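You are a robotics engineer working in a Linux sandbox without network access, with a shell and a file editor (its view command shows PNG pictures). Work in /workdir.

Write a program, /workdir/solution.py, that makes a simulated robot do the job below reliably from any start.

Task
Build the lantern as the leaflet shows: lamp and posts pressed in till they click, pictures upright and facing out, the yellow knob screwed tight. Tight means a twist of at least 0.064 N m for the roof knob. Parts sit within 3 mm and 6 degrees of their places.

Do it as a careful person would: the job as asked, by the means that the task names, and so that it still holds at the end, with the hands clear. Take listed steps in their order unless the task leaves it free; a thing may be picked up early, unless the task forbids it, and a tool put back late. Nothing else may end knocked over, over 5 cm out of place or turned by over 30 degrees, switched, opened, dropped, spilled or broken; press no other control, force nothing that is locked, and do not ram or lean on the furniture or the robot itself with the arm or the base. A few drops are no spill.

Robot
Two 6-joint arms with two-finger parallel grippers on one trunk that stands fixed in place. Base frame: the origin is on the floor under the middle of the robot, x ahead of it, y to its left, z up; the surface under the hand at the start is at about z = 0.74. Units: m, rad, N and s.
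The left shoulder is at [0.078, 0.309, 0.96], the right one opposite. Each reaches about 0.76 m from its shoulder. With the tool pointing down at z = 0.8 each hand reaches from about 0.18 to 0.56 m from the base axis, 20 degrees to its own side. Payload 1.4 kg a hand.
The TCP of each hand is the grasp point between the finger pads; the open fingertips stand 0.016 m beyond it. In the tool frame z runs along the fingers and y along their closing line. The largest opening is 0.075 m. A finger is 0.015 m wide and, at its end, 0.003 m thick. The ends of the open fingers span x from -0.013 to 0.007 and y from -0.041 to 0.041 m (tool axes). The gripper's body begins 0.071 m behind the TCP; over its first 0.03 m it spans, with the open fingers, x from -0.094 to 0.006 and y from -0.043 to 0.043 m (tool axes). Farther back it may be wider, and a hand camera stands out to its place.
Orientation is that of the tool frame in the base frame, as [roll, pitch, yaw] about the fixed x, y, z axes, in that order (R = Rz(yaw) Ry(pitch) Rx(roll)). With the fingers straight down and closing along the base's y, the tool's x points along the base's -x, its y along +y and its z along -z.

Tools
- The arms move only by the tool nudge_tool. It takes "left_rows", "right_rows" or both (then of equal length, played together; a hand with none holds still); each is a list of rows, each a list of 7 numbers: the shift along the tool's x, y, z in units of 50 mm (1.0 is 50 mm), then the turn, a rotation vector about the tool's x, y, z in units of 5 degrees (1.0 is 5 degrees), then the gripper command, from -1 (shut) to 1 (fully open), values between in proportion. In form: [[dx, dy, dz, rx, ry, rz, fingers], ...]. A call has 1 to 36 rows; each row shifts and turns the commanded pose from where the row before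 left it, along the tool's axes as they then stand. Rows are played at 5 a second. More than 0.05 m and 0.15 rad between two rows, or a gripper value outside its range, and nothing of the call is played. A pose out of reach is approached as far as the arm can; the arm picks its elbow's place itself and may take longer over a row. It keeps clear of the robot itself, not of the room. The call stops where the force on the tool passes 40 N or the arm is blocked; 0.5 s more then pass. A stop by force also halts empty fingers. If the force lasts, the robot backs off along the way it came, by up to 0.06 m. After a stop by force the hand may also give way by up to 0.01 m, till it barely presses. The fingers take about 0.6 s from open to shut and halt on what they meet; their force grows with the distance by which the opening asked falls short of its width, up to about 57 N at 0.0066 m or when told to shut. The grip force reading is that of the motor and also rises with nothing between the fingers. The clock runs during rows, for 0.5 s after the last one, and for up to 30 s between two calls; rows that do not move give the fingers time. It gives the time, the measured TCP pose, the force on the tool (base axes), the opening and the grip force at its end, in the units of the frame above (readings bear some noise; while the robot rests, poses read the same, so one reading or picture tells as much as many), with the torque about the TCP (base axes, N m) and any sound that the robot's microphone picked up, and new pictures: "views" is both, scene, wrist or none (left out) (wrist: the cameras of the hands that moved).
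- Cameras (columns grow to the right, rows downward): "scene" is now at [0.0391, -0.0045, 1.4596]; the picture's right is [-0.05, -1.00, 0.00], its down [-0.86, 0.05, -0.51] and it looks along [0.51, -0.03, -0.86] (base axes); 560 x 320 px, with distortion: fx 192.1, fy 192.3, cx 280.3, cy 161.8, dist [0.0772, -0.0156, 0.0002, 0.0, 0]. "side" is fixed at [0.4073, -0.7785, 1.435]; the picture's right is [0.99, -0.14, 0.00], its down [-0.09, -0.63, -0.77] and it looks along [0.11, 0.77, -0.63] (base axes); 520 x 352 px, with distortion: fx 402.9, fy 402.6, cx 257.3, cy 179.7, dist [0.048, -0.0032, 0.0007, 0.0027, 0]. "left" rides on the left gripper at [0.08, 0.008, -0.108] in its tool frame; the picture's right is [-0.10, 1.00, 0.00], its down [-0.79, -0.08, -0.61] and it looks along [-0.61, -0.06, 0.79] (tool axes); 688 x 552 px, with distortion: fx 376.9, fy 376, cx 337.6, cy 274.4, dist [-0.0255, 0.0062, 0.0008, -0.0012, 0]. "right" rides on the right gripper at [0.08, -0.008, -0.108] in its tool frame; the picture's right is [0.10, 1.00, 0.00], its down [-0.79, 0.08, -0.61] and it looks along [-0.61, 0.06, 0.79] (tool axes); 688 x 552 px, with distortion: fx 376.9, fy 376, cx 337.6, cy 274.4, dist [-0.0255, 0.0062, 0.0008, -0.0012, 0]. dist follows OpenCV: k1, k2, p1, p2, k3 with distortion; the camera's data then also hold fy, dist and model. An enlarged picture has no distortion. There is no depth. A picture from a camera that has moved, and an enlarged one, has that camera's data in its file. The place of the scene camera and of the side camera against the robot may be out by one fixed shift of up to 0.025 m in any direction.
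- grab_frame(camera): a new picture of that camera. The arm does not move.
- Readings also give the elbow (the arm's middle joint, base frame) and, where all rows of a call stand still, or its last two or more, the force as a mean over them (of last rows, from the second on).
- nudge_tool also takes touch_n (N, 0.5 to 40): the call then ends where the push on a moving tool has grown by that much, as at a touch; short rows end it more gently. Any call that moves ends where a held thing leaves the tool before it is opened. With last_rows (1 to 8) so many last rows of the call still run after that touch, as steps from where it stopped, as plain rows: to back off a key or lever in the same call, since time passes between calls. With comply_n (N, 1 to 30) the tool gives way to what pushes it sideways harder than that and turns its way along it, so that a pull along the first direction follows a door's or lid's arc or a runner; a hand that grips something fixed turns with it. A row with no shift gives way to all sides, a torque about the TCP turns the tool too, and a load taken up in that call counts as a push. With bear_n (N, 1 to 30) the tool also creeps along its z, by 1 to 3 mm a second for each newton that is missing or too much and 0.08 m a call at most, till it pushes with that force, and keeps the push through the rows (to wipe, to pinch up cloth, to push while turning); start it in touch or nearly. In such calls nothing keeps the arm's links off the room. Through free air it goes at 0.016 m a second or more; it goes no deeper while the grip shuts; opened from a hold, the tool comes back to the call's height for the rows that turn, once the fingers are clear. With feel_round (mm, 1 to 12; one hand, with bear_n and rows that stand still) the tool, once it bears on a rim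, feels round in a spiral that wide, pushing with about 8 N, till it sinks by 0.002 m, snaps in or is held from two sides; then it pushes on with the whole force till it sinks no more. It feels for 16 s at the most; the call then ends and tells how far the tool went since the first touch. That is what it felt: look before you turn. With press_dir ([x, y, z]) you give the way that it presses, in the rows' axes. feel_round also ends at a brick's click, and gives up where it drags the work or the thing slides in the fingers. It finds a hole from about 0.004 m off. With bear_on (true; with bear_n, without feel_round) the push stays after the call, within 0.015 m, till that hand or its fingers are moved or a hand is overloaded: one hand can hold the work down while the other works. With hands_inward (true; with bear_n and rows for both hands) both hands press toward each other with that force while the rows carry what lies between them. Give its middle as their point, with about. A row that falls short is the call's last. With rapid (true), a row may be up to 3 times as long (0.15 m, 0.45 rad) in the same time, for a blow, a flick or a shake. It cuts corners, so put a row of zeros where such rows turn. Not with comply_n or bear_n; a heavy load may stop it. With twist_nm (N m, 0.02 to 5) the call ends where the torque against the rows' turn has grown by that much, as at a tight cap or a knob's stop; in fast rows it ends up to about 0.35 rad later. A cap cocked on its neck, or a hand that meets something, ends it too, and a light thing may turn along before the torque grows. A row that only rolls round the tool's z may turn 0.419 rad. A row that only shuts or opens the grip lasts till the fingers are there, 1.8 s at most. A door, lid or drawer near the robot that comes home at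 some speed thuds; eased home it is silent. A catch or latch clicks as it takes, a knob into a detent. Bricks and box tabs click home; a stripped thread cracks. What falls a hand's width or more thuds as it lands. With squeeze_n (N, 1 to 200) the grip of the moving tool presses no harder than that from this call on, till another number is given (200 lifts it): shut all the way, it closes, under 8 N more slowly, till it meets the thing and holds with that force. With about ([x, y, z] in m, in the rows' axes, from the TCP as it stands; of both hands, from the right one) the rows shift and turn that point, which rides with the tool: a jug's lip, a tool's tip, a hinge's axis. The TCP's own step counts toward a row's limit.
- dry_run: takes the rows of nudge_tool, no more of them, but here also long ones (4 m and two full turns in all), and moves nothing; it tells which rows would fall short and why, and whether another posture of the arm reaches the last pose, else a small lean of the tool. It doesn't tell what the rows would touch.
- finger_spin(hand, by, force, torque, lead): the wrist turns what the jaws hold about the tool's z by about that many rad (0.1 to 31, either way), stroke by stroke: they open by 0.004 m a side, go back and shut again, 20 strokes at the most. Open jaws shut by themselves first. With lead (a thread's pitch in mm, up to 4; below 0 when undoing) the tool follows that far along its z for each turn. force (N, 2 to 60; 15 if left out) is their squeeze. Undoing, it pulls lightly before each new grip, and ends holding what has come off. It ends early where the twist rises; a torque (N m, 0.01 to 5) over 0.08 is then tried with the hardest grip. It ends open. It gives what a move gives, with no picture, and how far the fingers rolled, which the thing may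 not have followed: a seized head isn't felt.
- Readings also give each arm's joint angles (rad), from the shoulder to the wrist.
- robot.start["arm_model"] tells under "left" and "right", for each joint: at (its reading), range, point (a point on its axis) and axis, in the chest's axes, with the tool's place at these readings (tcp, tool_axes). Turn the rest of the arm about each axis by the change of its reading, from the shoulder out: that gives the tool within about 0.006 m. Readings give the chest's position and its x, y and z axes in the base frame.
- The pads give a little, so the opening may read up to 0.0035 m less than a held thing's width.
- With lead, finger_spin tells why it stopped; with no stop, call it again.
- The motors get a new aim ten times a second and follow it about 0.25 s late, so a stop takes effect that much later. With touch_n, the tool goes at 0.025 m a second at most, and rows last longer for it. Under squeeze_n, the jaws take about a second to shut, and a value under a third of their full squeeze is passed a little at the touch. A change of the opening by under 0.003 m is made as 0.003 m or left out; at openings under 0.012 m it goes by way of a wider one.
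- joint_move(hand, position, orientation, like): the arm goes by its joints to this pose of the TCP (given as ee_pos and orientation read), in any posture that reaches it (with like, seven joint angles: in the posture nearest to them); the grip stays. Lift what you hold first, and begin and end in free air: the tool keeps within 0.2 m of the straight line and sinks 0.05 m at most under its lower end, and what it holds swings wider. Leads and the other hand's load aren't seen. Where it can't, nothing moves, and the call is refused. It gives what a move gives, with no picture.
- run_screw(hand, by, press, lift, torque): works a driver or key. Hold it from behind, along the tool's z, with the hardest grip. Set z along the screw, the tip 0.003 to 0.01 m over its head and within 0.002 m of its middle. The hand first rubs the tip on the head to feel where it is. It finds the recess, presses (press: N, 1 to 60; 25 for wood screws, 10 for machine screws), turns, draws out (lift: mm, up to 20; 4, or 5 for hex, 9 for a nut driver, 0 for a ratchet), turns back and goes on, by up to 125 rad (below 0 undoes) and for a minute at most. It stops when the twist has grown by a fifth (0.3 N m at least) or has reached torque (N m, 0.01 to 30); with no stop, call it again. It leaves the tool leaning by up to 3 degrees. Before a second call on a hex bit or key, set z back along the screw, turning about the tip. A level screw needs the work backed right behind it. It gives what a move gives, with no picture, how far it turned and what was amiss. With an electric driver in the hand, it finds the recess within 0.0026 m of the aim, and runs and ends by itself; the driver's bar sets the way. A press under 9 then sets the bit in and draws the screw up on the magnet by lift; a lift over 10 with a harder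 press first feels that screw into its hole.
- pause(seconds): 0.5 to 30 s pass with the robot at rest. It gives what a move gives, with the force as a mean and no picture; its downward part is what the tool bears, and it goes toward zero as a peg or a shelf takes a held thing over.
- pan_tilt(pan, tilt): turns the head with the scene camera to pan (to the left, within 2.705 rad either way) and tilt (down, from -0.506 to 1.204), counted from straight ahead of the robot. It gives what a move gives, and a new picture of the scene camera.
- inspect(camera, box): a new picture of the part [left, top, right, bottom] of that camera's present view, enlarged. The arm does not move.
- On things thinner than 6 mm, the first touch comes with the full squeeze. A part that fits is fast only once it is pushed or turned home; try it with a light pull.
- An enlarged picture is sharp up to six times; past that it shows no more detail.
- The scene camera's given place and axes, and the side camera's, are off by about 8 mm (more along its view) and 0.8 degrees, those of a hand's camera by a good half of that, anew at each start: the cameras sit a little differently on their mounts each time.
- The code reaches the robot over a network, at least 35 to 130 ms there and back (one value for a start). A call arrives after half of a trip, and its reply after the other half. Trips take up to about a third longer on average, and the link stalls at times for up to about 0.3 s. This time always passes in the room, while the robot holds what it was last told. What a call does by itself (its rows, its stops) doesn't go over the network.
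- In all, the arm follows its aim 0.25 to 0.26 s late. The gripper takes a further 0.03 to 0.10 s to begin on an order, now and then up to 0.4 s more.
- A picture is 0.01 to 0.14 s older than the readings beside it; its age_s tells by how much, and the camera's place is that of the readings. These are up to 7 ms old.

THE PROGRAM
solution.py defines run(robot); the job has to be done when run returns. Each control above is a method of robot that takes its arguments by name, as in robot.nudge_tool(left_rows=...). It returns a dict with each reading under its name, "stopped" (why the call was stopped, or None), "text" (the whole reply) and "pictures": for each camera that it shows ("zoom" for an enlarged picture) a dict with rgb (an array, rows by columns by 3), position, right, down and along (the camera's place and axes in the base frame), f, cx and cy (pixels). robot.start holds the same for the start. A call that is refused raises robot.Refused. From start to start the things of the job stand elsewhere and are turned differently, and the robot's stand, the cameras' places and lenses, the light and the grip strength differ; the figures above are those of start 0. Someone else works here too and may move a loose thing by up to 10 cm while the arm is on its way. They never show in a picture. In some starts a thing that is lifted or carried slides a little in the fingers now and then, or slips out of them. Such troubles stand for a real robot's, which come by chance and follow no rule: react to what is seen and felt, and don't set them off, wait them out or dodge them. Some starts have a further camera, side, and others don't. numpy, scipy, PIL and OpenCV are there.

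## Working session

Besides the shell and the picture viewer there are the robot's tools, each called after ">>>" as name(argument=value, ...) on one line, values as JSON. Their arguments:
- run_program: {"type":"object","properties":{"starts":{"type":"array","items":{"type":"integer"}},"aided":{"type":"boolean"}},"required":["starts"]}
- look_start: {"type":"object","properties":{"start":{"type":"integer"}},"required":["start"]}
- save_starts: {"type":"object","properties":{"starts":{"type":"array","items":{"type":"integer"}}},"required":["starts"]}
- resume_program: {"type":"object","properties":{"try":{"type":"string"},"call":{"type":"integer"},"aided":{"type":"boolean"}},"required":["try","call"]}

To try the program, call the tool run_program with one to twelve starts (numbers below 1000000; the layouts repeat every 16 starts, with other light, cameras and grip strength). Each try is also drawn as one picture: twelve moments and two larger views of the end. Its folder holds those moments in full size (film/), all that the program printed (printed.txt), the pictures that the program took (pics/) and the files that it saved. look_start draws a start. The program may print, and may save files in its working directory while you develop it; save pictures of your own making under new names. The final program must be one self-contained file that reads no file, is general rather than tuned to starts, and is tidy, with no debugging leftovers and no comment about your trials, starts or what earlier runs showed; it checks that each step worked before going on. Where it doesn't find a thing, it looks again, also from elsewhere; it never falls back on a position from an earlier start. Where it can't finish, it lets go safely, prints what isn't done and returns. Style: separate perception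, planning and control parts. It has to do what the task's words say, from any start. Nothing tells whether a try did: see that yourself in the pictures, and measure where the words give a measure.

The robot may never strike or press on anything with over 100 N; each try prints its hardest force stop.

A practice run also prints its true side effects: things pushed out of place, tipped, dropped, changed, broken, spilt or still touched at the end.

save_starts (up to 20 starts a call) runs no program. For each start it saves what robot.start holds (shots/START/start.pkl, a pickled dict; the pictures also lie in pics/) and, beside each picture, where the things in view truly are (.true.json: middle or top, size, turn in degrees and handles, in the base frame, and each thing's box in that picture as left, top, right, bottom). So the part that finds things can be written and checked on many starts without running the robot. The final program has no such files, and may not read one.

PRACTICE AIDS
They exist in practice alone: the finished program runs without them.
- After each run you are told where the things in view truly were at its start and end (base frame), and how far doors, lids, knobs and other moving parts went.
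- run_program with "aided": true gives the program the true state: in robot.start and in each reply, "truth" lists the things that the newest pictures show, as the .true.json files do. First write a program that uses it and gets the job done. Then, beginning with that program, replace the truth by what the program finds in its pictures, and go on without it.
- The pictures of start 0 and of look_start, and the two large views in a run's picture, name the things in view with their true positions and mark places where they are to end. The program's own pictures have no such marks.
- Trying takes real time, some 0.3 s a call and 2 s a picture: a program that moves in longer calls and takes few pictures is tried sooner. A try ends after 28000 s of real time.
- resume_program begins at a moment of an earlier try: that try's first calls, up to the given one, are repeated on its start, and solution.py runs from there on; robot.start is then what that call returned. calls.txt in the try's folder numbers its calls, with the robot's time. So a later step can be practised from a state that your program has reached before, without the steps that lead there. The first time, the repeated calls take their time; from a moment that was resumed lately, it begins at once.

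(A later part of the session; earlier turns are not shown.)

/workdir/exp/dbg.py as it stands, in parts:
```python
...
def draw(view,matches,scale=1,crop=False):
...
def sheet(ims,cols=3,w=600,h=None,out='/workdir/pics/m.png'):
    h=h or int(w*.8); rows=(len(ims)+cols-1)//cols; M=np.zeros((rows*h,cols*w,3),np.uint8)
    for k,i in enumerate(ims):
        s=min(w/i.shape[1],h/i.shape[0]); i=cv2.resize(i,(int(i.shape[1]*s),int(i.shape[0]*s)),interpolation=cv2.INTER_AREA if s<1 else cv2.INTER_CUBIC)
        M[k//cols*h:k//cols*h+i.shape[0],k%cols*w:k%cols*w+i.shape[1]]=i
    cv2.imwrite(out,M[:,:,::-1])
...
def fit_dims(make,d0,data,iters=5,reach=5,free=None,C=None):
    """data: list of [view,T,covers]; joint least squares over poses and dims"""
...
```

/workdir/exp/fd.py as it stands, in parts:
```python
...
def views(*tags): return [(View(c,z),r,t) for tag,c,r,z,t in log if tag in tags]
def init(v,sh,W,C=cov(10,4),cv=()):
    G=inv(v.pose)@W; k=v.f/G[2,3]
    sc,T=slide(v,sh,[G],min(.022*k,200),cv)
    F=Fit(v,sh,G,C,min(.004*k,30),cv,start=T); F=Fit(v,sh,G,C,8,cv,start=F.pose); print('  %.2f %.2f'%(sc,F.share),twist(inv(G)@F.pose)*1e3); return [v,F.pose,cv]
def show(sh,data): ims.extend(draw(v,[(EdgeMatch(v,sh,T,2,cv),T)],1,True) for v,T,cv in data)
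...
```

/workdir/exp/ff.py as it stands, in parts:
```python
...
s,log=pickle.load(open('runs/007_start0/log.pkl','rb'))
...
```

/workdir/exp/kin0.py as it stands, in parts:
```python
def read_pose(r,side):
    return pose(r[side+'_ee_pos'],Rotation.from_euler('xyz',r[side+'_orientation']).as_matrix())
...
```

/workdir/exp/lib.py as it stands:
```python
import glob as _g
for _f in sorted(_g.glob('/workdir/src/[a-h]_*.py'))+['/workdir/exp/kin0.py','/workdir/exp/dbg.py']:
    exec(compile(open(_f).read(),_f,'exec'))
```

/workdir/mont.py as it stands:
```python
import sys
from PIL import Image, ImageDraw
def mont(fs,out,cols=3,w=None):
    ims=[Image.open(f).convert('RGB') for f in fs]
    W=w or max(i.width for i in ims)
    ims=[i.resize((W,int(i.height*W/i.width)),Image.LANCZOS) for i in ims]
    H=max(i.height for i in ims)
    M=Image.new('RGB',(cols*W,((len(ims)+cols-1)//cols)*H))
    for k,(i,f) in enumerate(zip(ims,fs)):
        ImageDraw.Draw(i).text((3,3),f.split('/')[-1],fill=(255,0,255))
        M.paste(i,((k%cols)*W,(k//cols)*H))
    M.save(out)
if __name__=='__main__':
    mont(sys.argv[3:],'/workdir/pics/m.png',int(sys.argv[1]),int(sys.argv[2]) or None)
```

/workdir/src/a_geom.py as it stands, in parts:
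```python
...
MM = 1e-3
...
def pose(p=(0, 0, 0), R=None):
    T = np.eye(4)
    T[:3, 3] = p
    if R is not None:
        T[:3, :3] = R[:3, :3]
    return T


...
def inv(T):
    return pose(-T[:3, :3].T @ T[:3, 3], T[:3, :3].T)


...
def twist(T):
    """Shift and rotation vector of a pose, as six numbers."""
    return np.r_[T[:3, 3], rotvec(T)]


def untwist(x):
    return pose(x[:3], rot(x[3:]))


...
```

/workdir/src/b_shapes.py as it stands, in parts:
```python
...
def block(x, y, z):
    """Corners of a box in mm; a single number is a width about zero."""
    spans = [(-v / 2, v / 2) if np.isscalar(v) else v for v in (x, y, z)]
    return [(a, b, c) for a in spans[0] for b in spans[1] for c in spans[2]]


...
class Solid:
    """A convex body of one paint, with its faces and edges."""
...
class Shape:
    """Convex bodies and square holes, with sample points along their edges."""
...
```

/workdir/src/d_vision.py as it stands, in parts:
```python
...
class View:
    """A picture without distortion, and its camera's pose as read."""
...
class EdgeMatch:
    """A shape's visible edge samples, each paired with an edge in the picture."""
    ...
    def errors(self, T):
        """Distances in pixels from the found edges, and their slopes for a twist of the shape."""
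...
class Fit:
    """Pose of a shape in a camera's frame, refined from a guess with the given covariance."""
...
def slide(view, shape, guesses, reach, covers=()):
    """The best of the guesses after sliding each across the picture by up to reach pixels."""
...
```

View /workdir/pics/m.png

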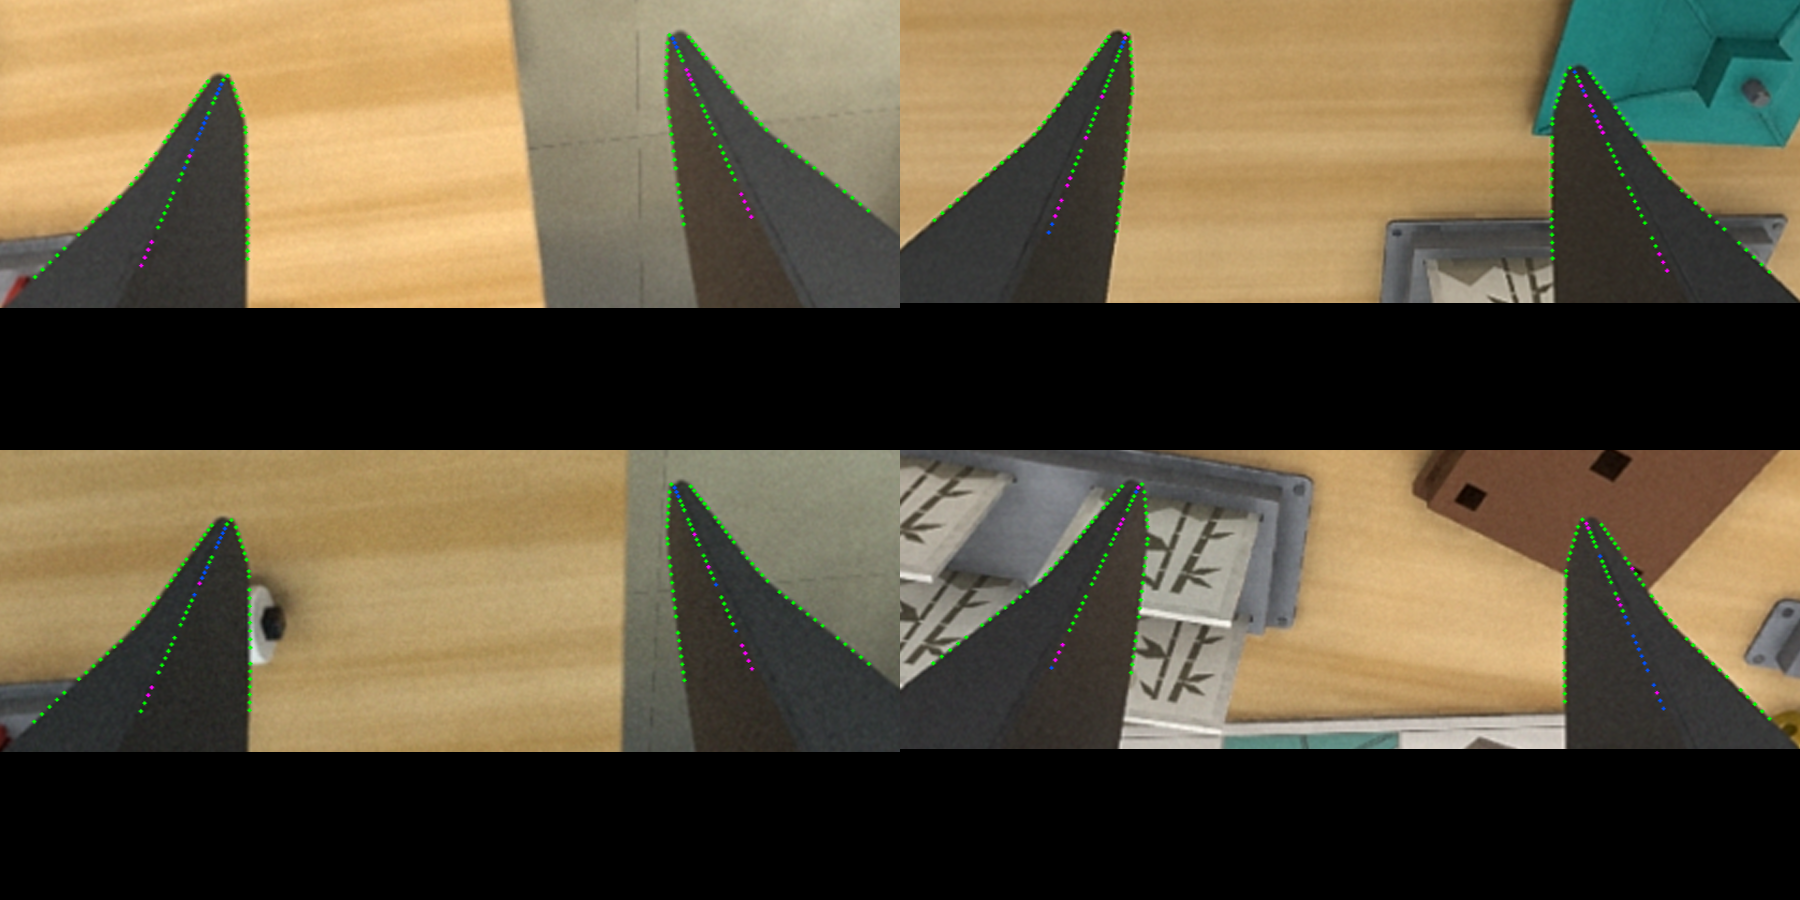

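```bash
cd /workdir && cat > exp/ff2.py <<'E'
__name__='x'
exec(open('/workdir/exp/ff.py').read())
from scipy.spatial import cKDTree
DZ=[0,2,12,22,30,38,52]
def hand(w=75,zt=15.5,f0=3.5,f1=5,f6=7,**k):
    S=[]
    f=[f0]+[f1+(f6-f1)*(d-2)/50 for d in DZ[1:]]
    sec=[[(x,y,zt-d) for x in (k[f'e{i}'],f[i]) for y in (w/2,w/2+k[f't{i}'])] for i,d in enumerate(DZ)]
    for s in (-1,1):
        for a,b in zip(sec,sec[1:]): S.append(Solid(np.array(a+b)*(1,s,1),'dark'))
    for so in S: so.edges=[e for e in so.edges if abs(e[0][2]-e[1][2])>1e-6 or e[0][2]>(zt-2.1)*MM]
    S.append(Solid(block((-94,6),100,(-100,zt-60))))
    return Shape(S,spacing=1.5*MM)
d=dict(zt=15.5,f0=5.5,f1=7,f6=8)
for i,(e,t) in enumerate(zip([-4,-6,-15,-22,-30,-42,-80],[2,2.4,4,5.2,6.8,9.5,15])): d[f'e{i}']=e; d[f't{i}']=t
groups=[dict(G=g,C=cov(4.5,.45),views=[(x[0],75)]) for x,g in zip(D,G)]
for tag,a,b,c in log: print(tag,list(a)[:2],list(a.get('pictures',[])),list(b.get('pictures',[])),list(c.get('pictures',[])))
for run in ('2','18'):
    s,lg=pickle.load(open(f'runs/006_start{run}/log.pkl','rb'))
    for c in ('left','right'):
        R=[s]+[r for t,sd,_,r in lg if t=='fing' and sd==c]
        vs=[(View(c,r['pictures'][c]),round(r[c+'_width']*1e3,1)) for r in R]; print([w for v,w in vs])
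        vs=[x for x in vs if x[1]>5]
        groups.append(dict(G=inv(vs[0][0].pose)@read_pose(s,c),C=cov(4.5,.45),views=vs))
for tag,a,b,c in log:
    if 'zoom' in b.get('pictures',{}):
        v=View('left',b['pictures']['zoom']); groups.append(dict(G=inv(v.pose)@read_pose(a,'right'),C=cov(15,5),views=[(v,75)],side=1))
sh=hand(**d)
for g in groups:
    v=g['views'][0][0]; sc,T=slide(v,sh,[g['G']],90 if 'side' in g else 35); g['T']=Fit(v,sh,g['G'],g['C'],14,start=T).pose
keys=list(d)
for it in range(9):
    r=max(2,6*.7**it); nk=len(keys); H=np.zeros((nk+6*len(groups),)*2); b=np.zeros(len(H)); H[:nk,:nk]+=np.eye(nk)*.3; cache={}
    for gi,g in enumerate(groups):
        sl=np.r_[np.arange(nk),nk+6*gi+np.arange(6)]
        for v,w in g['views']:
            if w not in cache:
                sh=hand(w,**d); dP=[]
                for k in keys:
                    s2=hand(w,**{**d,k:d[k]+1e-3}); dist,j=cKDTree(s2.points).query(sh.points); dP.append(np.where(dist[:,None]<1e-5,(s2.points[j]-sh.points)/1e-3,0))
                cache[w]=sh,dP,cKDTree(sh.points)
            sh,dP,tree=cache[w]
            m=EdgeMatch(v,sh,g['T'],r,creases=False); e,J=m.errors(g['T']); wt=m.weight/(1+(e/(r*.4))**2)**2
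            idx=tree.query(m.local)[1]; A=np.c_[np.array([(J[:,:3]*p[idx]).sum(1) for p in dP]).T,J]
            H[np.ix_(sl,sl)]+=(A.T*wt)@A; b[sl]+=A.T@(wt*e)
        P=np.linalg.inv(g['C']); H[np.ix_(sl[nk:],sl[nk:])]+=P; b[sl[nk:]]+=P@twist(inv(g['G'])@g['T'])
    x=-np.linalg.solve(H,b)
    for k,dx in zip(keys,x): d[k]+=dx
    for gi,g in enumerate(groups): g['T']=g['T']@untwist(x[nk+6*gi:nk+6*gi+6])
sd=np.sqrt(np.diag(np.linalg.inv(H)))
print({k:'%.2f+-%.2f'%(d[k],s) for k,s in zip(keys,sd)})
E=np.array([twist(inv(g['G'])@g['T'])*1e3 for g in groups]); print(E[:32].mean(0),E[:32].std(0)); print(E[32:])
ims=[]
for g in groups[32:33]+groups[36:]:
    for v,w in g['views']: ims.append(draw(v,[(EdgeMatch(v,hand(w,**d),g['T'],2,creases=False),g['T'])],2,True))
sheet(ims,3,640,400)
E
python exp/ff2.py
```

```text
[<class 'str'>, <class 'dict'>, <class 'dict'>, <class 'dict'>] 8
left ['stopped', 'text'] [] [] []Traceback (most recent call last):
  File "/workdir/exp/ff2.py", line 17, in <module>
    for tag,a,b,c in log: print(tag,list(a)[:2],list(a.get('pictures',[])),list(b.get('pictures',[])),list(c.get('pictures',[])))
                                                                                                           ^^^^^
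AttributeError: 'NoneType' object has no attribute 'get'
```

View /workdir/pics/m.png

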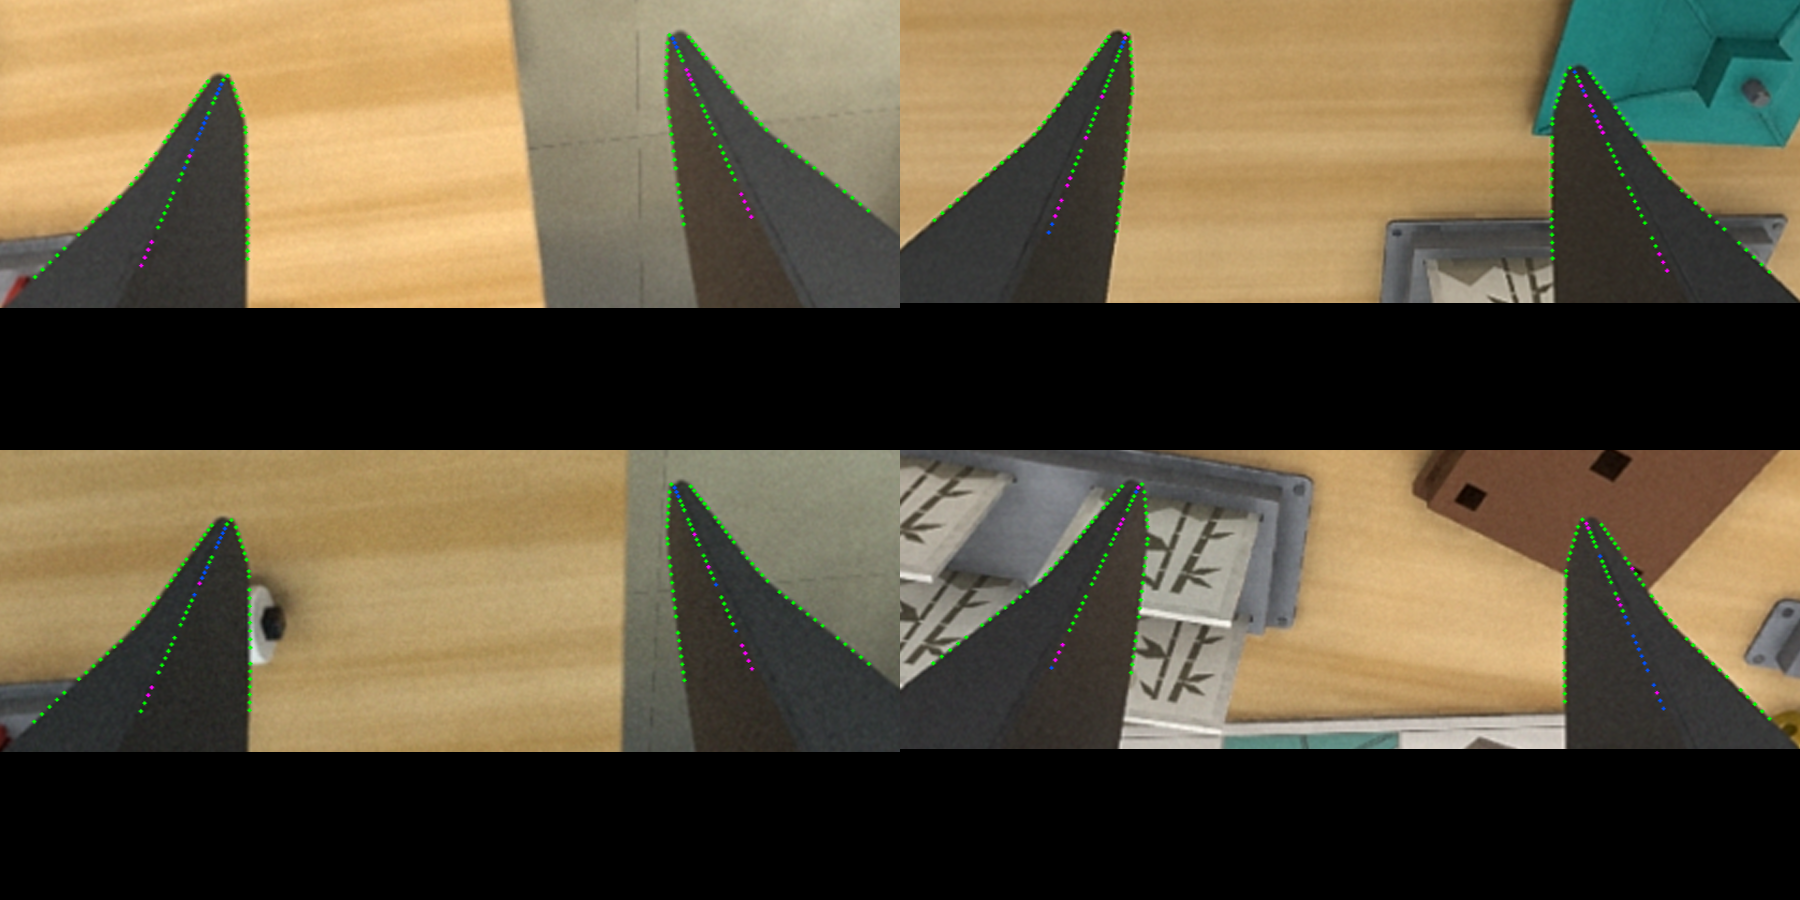

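```bash
cd /workdir && python - <<'E'
s=open('exp/ff2.py').read()
s=s.replace("for tag,a,b,c in log: print(tag,list(a)[:2],list(a.get('pictures',[])),list(b.get('pictures',[])),list(c.get('pictures',[])))\n","")
s=s.replace("if 'zoom' in b.get('pictures',{}):","if c is not None:").replace("v=View('left',b['pictures']['zoom'])","v=View('left',c)")
open('exp/ff2.py','w').write(s)
E
python exp/ff2.py
```

```text
[<class 'str'>, <class 'dict'>, <class 'dict'>, <class 'dict'>] 8
[75.0, 55.9, 38.1, 19.0, 4.1, 0.0]
[75.0, 55.9, 38.1, 19.0, 4.1, 0.0]
[75.1, 56.0, 38.0, 19.1, 4.1, 0.0]
[75.1, 56.0, 38.0, 19.1, 4.1, 0.0]
{'zt': '16.34+-0.69', 'f0': '-9.28+-1.10', 'f1': '7.43+-0.48', 'f6': '8.02+-0.50', 'e0': '-7.52+-0.92', 't0': '0.01+-0.39', 'e1': '-3.54+-0.50', 't1': '2.77+-0.05', 'e2': '-12.69+-0.49', 't2': '4.52+-0.04', 'e3': '-20.27+-0.49', 't3': '6.17+-0.05', 'e4': '-24.74+-0.52', 't4': '7.69+-0.08', 'e5': '-32.78+-0.80', 't5': '11.04+-0.11', 'e6': '-77.25+-1.46', 't6': '16.74+-0.15'}
[-0.76 -0.98  0.29  0.38 -0.1  -0.02] [4.39 3.11 4.48 4.12 3.47 3.2 ]
[[ -4.26   1.26  -1.15  10.49  -3.29   1.67]
 [  2.13  -3.43   0.36   0.62   5.62  -4.6 ]
 [  2.33  -1.13  -7.85   5.77  -2.91  -7.48]
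 [ -2.4    3.47   3.47  -9.71   0.58  -2.34]
 [  0.07  -4.3  -17.15 209.88  25.28  42.37]
 [ 10.72  -7.72  -8.43   6.75  89.09  38.37]
 [  9.65   4.86 -10.73 -40.06   2.07  16.33]
 [  5.22  13.59  -9.24 -65.23   3.94  64.26]]
```

View /workdir/pics/m.png

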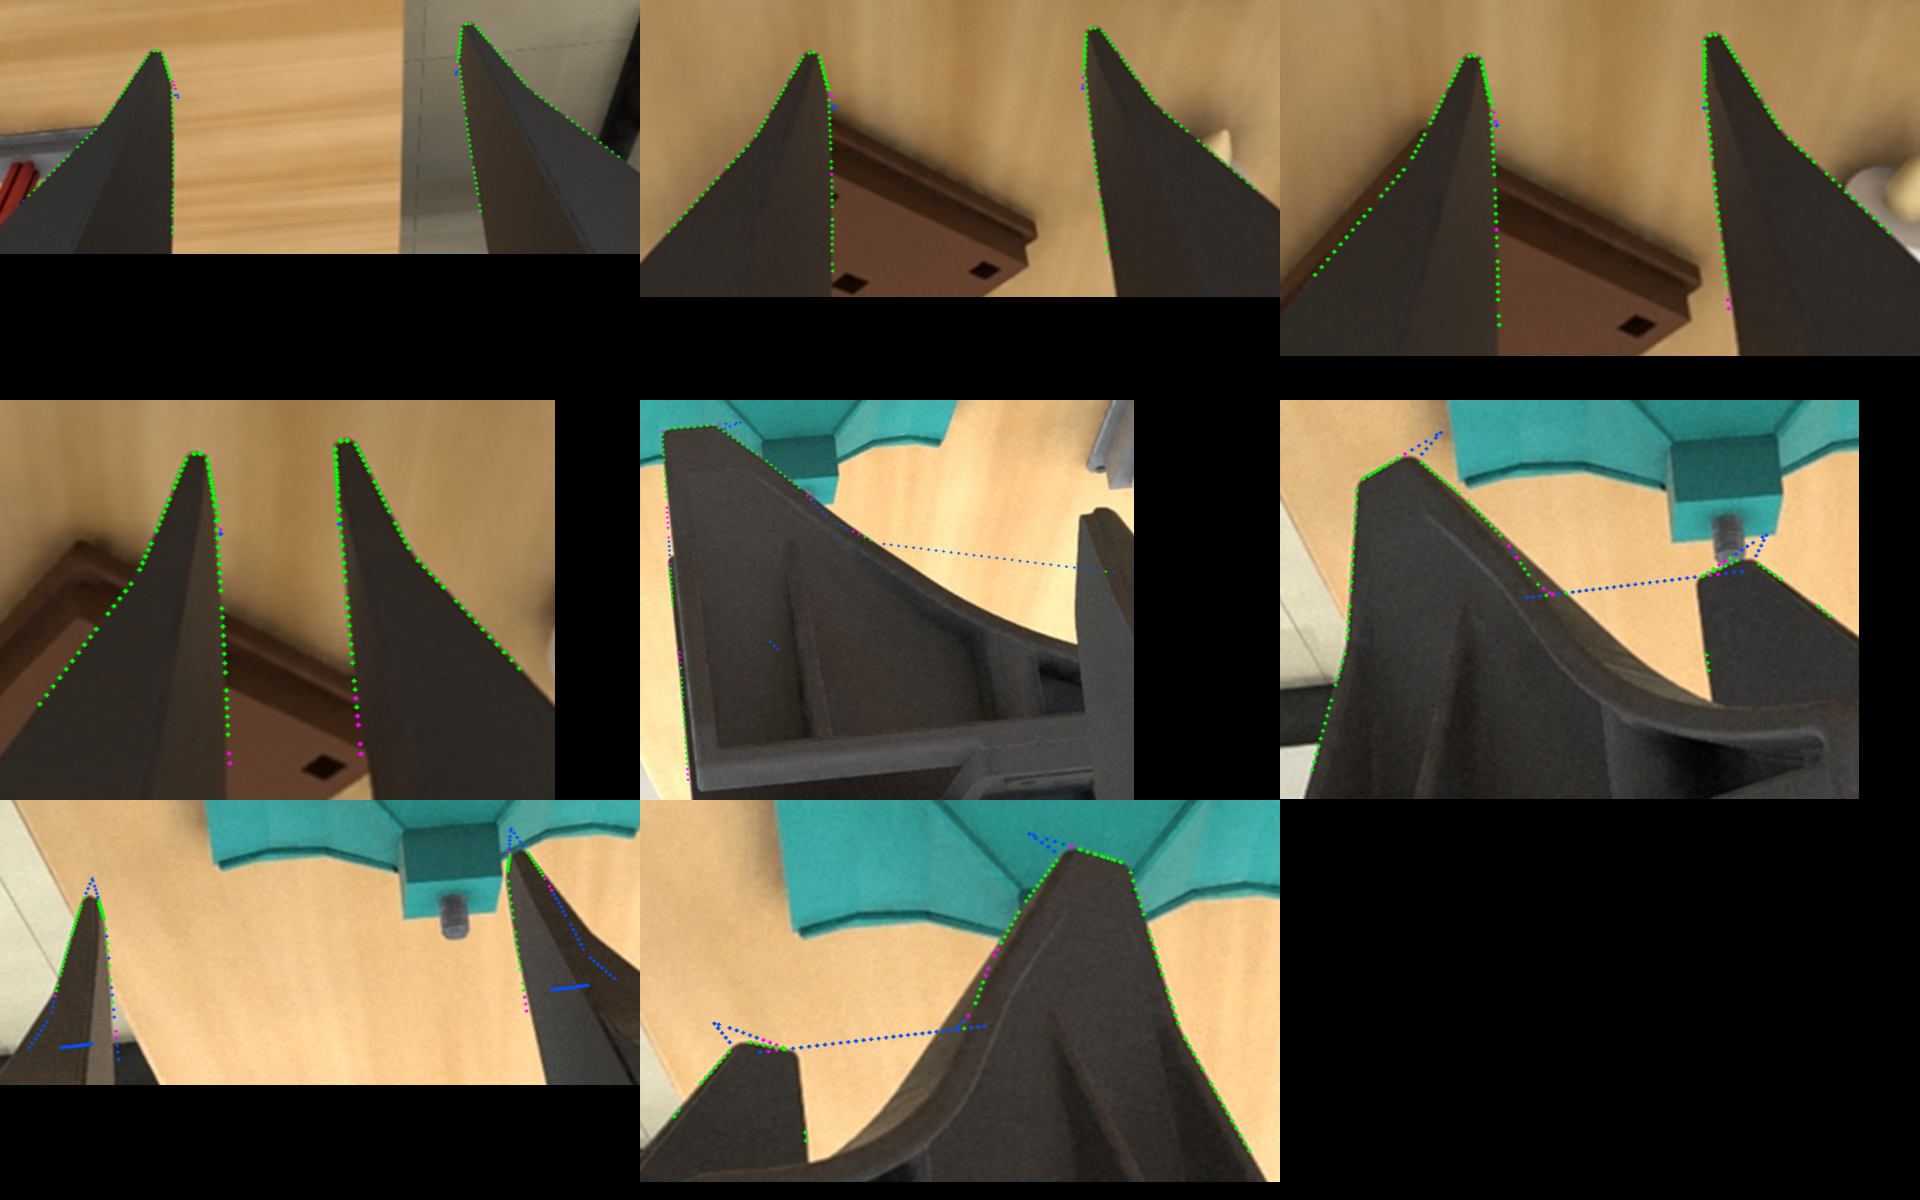

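```bash
cd /workdir && python - <<'E'
s=open('exp/ff2.py').read()
s=s.replace("DZ=[0,2,12,22,30,38,52]","DZ=[0,12,27,38,48,56]").replace("f=[f0]+[f1+(f6-f1)*(d-2)/50 for d in DZ[1:]]","f=[f1+(f6-f1)*d/56 for d in DZ]")
s=s.replace("d=dict(zt=15.5,f0=5.5,f1=7,f6=8)","d=dict(zt=14.5,f1=7.2,f6=8)").replace("[-4,-6,-15,-22,-30,-42,-80],[2,2.4,4,5.2,6.8,9.5,15]","[-3.5,-14,-27,-39,-54,-75],[2.7,4.8,7.5,12,16,19]").replace("zt-60","zt-75")
open('exp/ff2.py','w').write(s)
E
python exp/ff2.py
```

```text
[<class 'str'>, <class 'dict'>, <class 'dict'>, <class 'dict'>] 8
[75.0, 55.9, 38.1, 19.0, 4.1, 0.0]
[75.0, 55.9, 38.1, 19.0, 4.1, 0.0]
[75.1, 56.0, 38.0, 19.1, 4.1, 0.0]
[75.1, 56.0, 38.0, 19.1, 4.1, 0.0]
{'zt': '14.33+-0.69', 'f1': '6.56+-0.50', 'f6': '7.21+-0.50', 'e0': '-4.37+-0.50', 't0': '2.76+-0.04', 'e1': '-15.40+-0.50', 't1': '4.84+-0.04', 'e2': '-25.39+-0.50', 't2': '7.38+-0.05', 'e3': '-32.48+-0.51', 't3': '11.82+-0.09', 'e4': '-39.94+-0.52', 't4': '15.94+-0.11', 'e5': '-55.08+-0.78', 't5': '19.20+-0.13'}
[ 0.12 -0.98  0.32  0.44 -0.07 -0.03] [4.39 3.12 4.45 4.42 3.67 3.19]
[[ -3.37   1.27  -1.16  10.49  -3.64   1.78]
 [  3.03  -3.44   0.27   0.71   5.09  -4.44]
 [  3.21  -1.14  -7.8    5.61  -2.33  -7.7 ]
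 [ -1.51   3.47   3.51  -9.65   0.95  -2.34]
 [  0.17   8.17 -20.69 158.46  29.99  41.31]
 [ 10.57  -6.65  -9.03   3.9   86.98  45.42]
 [ -3.6    3.49 -18.38 -23.25 181.62 166.61]
 [  8.8   16.71  -7.56 -72.59  22.95  72.5 ]]
```

View /workdir/pics/m.png

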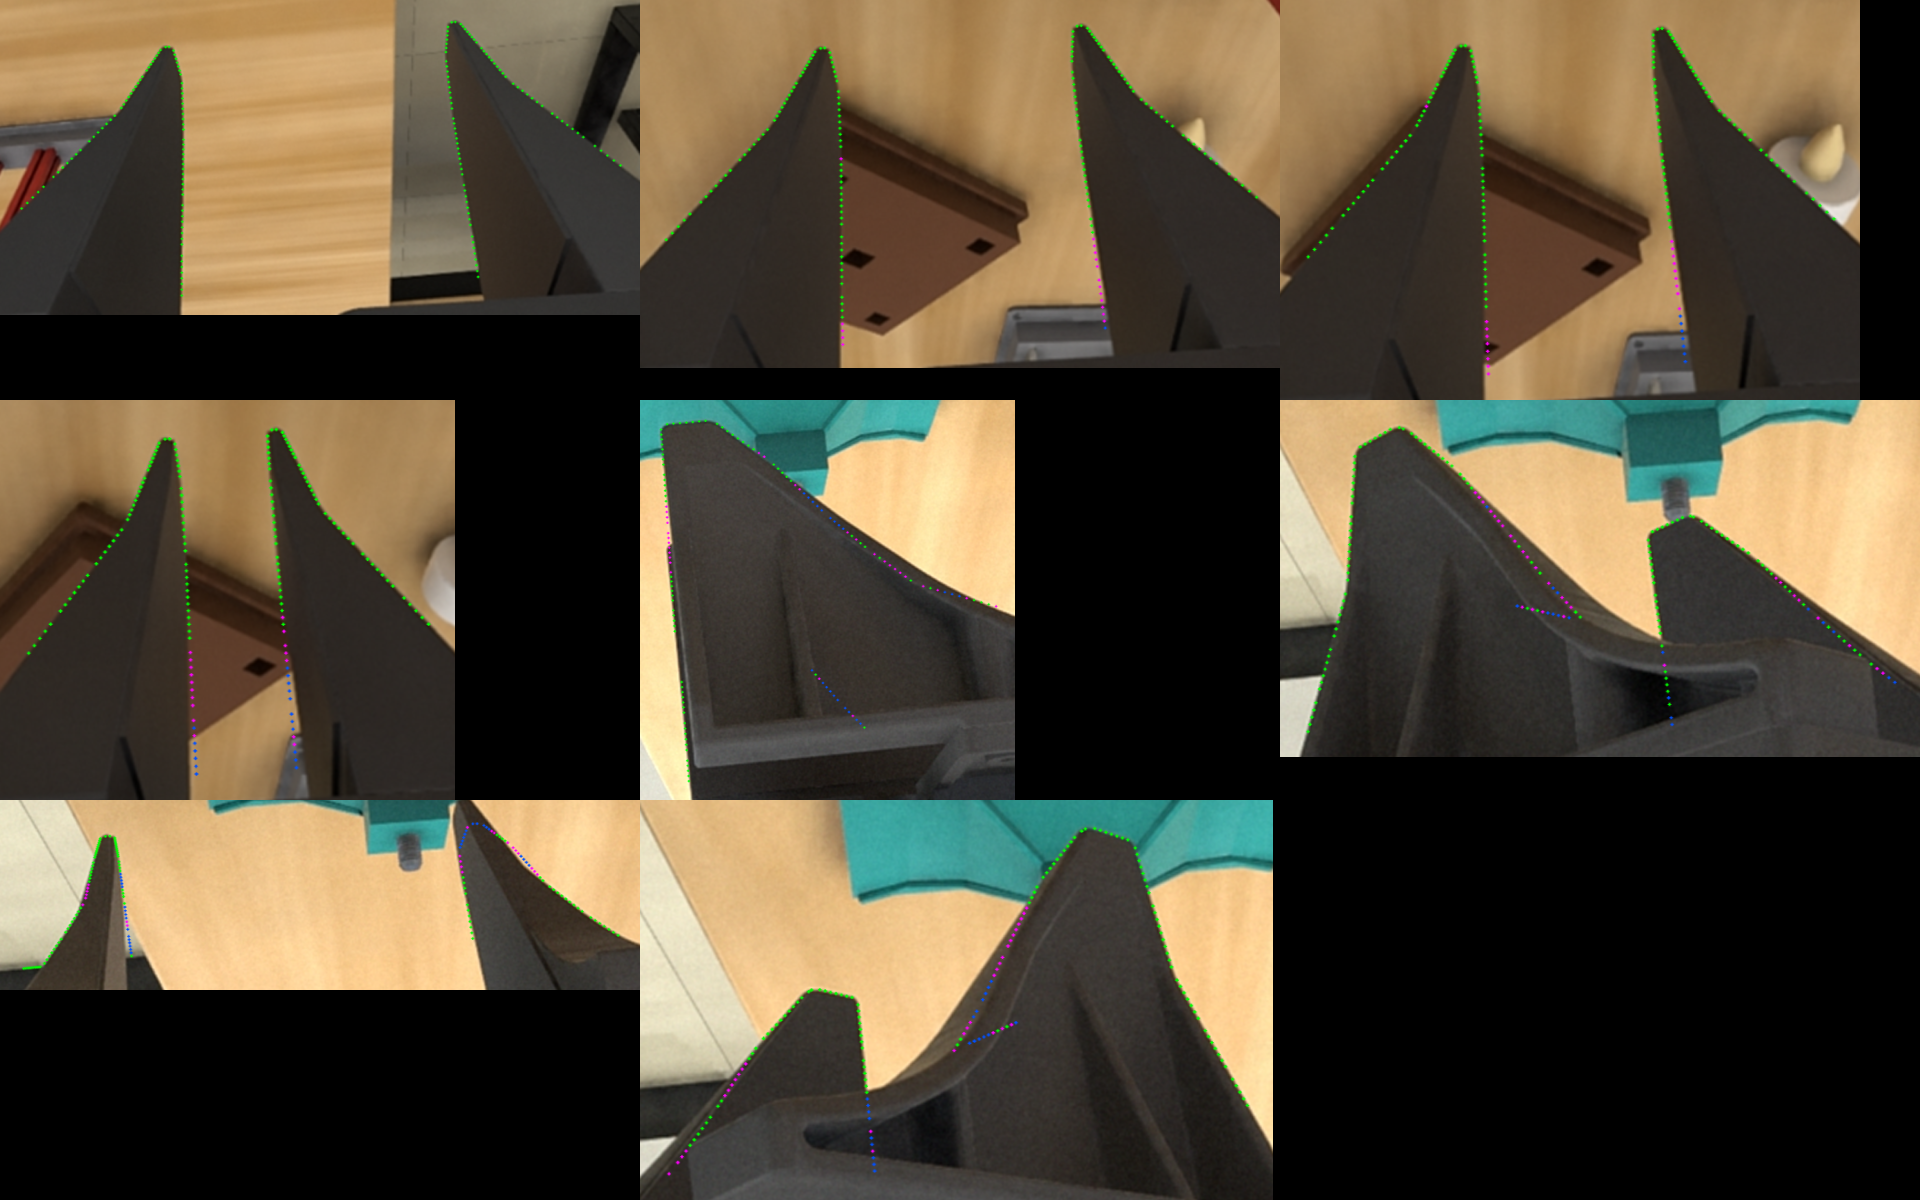

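```bash
cd /workdir && python - <<'E'
s=open('exp/ff2.py').read()
s=s.replace("for y in (w/2,w/2+k[f't{i}'])]","for y in (w/2+k['gap']+k['toe']*d/56,w/2+k[f't{i}'])]").replace("d=dict(zt=14.5,","d=dict(gap=0,toe=1,zt=14.5,").replace("if c is not None:","if c is not None and len(groups)!=38:")
open('exp/ff2.py','w').write(s)
E
python exp/ff2.py | grep zt
cat > exp/fk.py <<'E'
__name__='x'
exec(open('/workdir/exp/fd.py').read())
def prack(px=116,py=235,pz=3,bx=84,by=205,bz=16):
    S=[Solid(block(px,py,(0,pz)),'grey'),Solid(block(bx,by,(pz,bz)),'grey')]
    S+=[Solid(np.array(block(3,75,(4,94)))+(a*30,b*55,0),'pale') for a in (-1,1) for b in (-1,1)]
    return Shape(S,spacing=3*MM)
D=[init(v,prack(),pose([.53,-.335,.74])) for v,_,_ in views('panels')]
d=fit_dims(prack,dict(px=100,py=235,bx=84,by=205,bz=16),D,10,25); show(prack(**d),D)
def rack(px=44,py=212,pz=3,bx=26,by=180,bz=18):
    S=[Solid(block(px,py,(0,pz)),'grey'),Solid(block(bx,by,(pz,bz)),'grey')]
    S+=[Solid(np.array(block(16,16,(18,110)))+(0,b*50-75,0),'red') for b in range(4)]
    return Shape(S,spacing=3*MM)
D=[init(v,rack(),pose([.53,.12,.74])) for v,_,_ in views('rack','post')]
d=fit_dims(rack,dict(px=44,py=212,bx=26,by=180,pz=3,bz=18),D,10,25); show(rack(**d),D)
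def stand(px=38,py=54,pz=3,b=26,bz=15,h=14):
    return Shape([Solid(block(px,py,(0,pz)),'grey'),Solid(block(b,b,(pz,bz)),'grey')],[(0,0,bz,h)])
D=[init(v,stand(),pose([.43,.06,.74])) for v,_,_ in views('stand')]
d=fit_dims(stand,dict(px=38,py=54,b=26,bz=15,h=14),D,10,45); show(stand(**d),D)
sheet(ims,3,640)
E
python exp/fk.py; cp pics/m.png pics/m2.png; cat exp/p4.py; python mont.py 3 660 shots/{1,3,4,6,10,11,12,13,15}/pics/*scene.png; grep -h -i leaflet runs/*/*.txt | head
```

```text
{'gap': '-0.14+-0.03', 'toe': '2.20+-0.08', 'zt': '14.11+-0.70', 'f1': '6.48+-0.33', 'f6': '6.80+-0.33', 'e0': '-4.25+-0.35', 't0': '2.75+-0.05', 'e1': '-17.48+-0.33', 't1': '4.84+-0.04', 'e2': '-29.67+-0.31', 't2': '7.50+-0.06', 'e3': '-38.49+-0.33', 't3': '12.09+-0.11', 'e4': '-46.71+-0.42', 't4': '16.23+-0.12', 'e5': '-57.74+-0.89', 't5': '19.57+-0.15'}
  0.22 0.55 [  1.39  -0.54   2.94 -30.88  27.95  76.39]
  0.19 0.20 [-1.39  5.53  4.98 12.97 16.75 -3.08]
{'px': '89.33+-0.10', 'py': '228.05+-0.11', 'bx': '91.55+-0.08', 'by': '225.50+-0.14', 'bz': '5.90+-0.11'}
  0.56 0.58 [  9.62  -9.3    5.   -40.65 -42.71  26.85]
  0.47 0.75 [  8.54  -8.65   7.02 -35.5  -31.76  29.86]
{'px': '41.54+-0.07', 'py': '208.26+-0.09', 'bx': '27.99+-0.04', 'by': '183.45+-0.25', 'pz': '2.86+-0.06', 'bz': '17.48+-0.06'}
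  0.28 0.57 [  -8.7    -5.86   21.73    9.68 -109.65   56.47]
{'px': '36.70+-0.21', 'py': '51.65+-0.28', 'b': '24.23+-0.14', 'bz': '12.03+-0.10', 'h': '12.30+-0.08'}
exec(open('/workdir/exp/lib.py').read())
import sys
ims=[]
for run in sorted(glob.glob('runs/008*')):
    log=pickle.load(open(run+'/log.pkl','rb'))
    C=np.array([l[1] for l in log if l[0]=='j']); Q=np.array([l[2] for l in log if l[0]=='j'])
    for j in range(6):
        im=np.full((400,400,3),255,np.uint8)
        for a,c in ((C,(0,0,255)),(Q,(255,0,0))):
            cv2.polylines(im,[np.c_[np.arange(len(a))*4.4,310-(a[:,j]-C[0,j])*4000].astype(np.int32)],False,c,1,cv2.LINE_AA)
        ims.append(im)
    for l in log:
        if l[0]=='z' and l[3][2,3]<.905: print(l[0],(l[4][:3,3]-l[3][:3,3])*1e3,((l[2]-l[1])*1e3).round())
    print(np.array([(l[4][:3,3]-l[3][:3,3])*1e3 for l in log if l[0]=='dn']).T)
sheet(ims,6,300,300)
```

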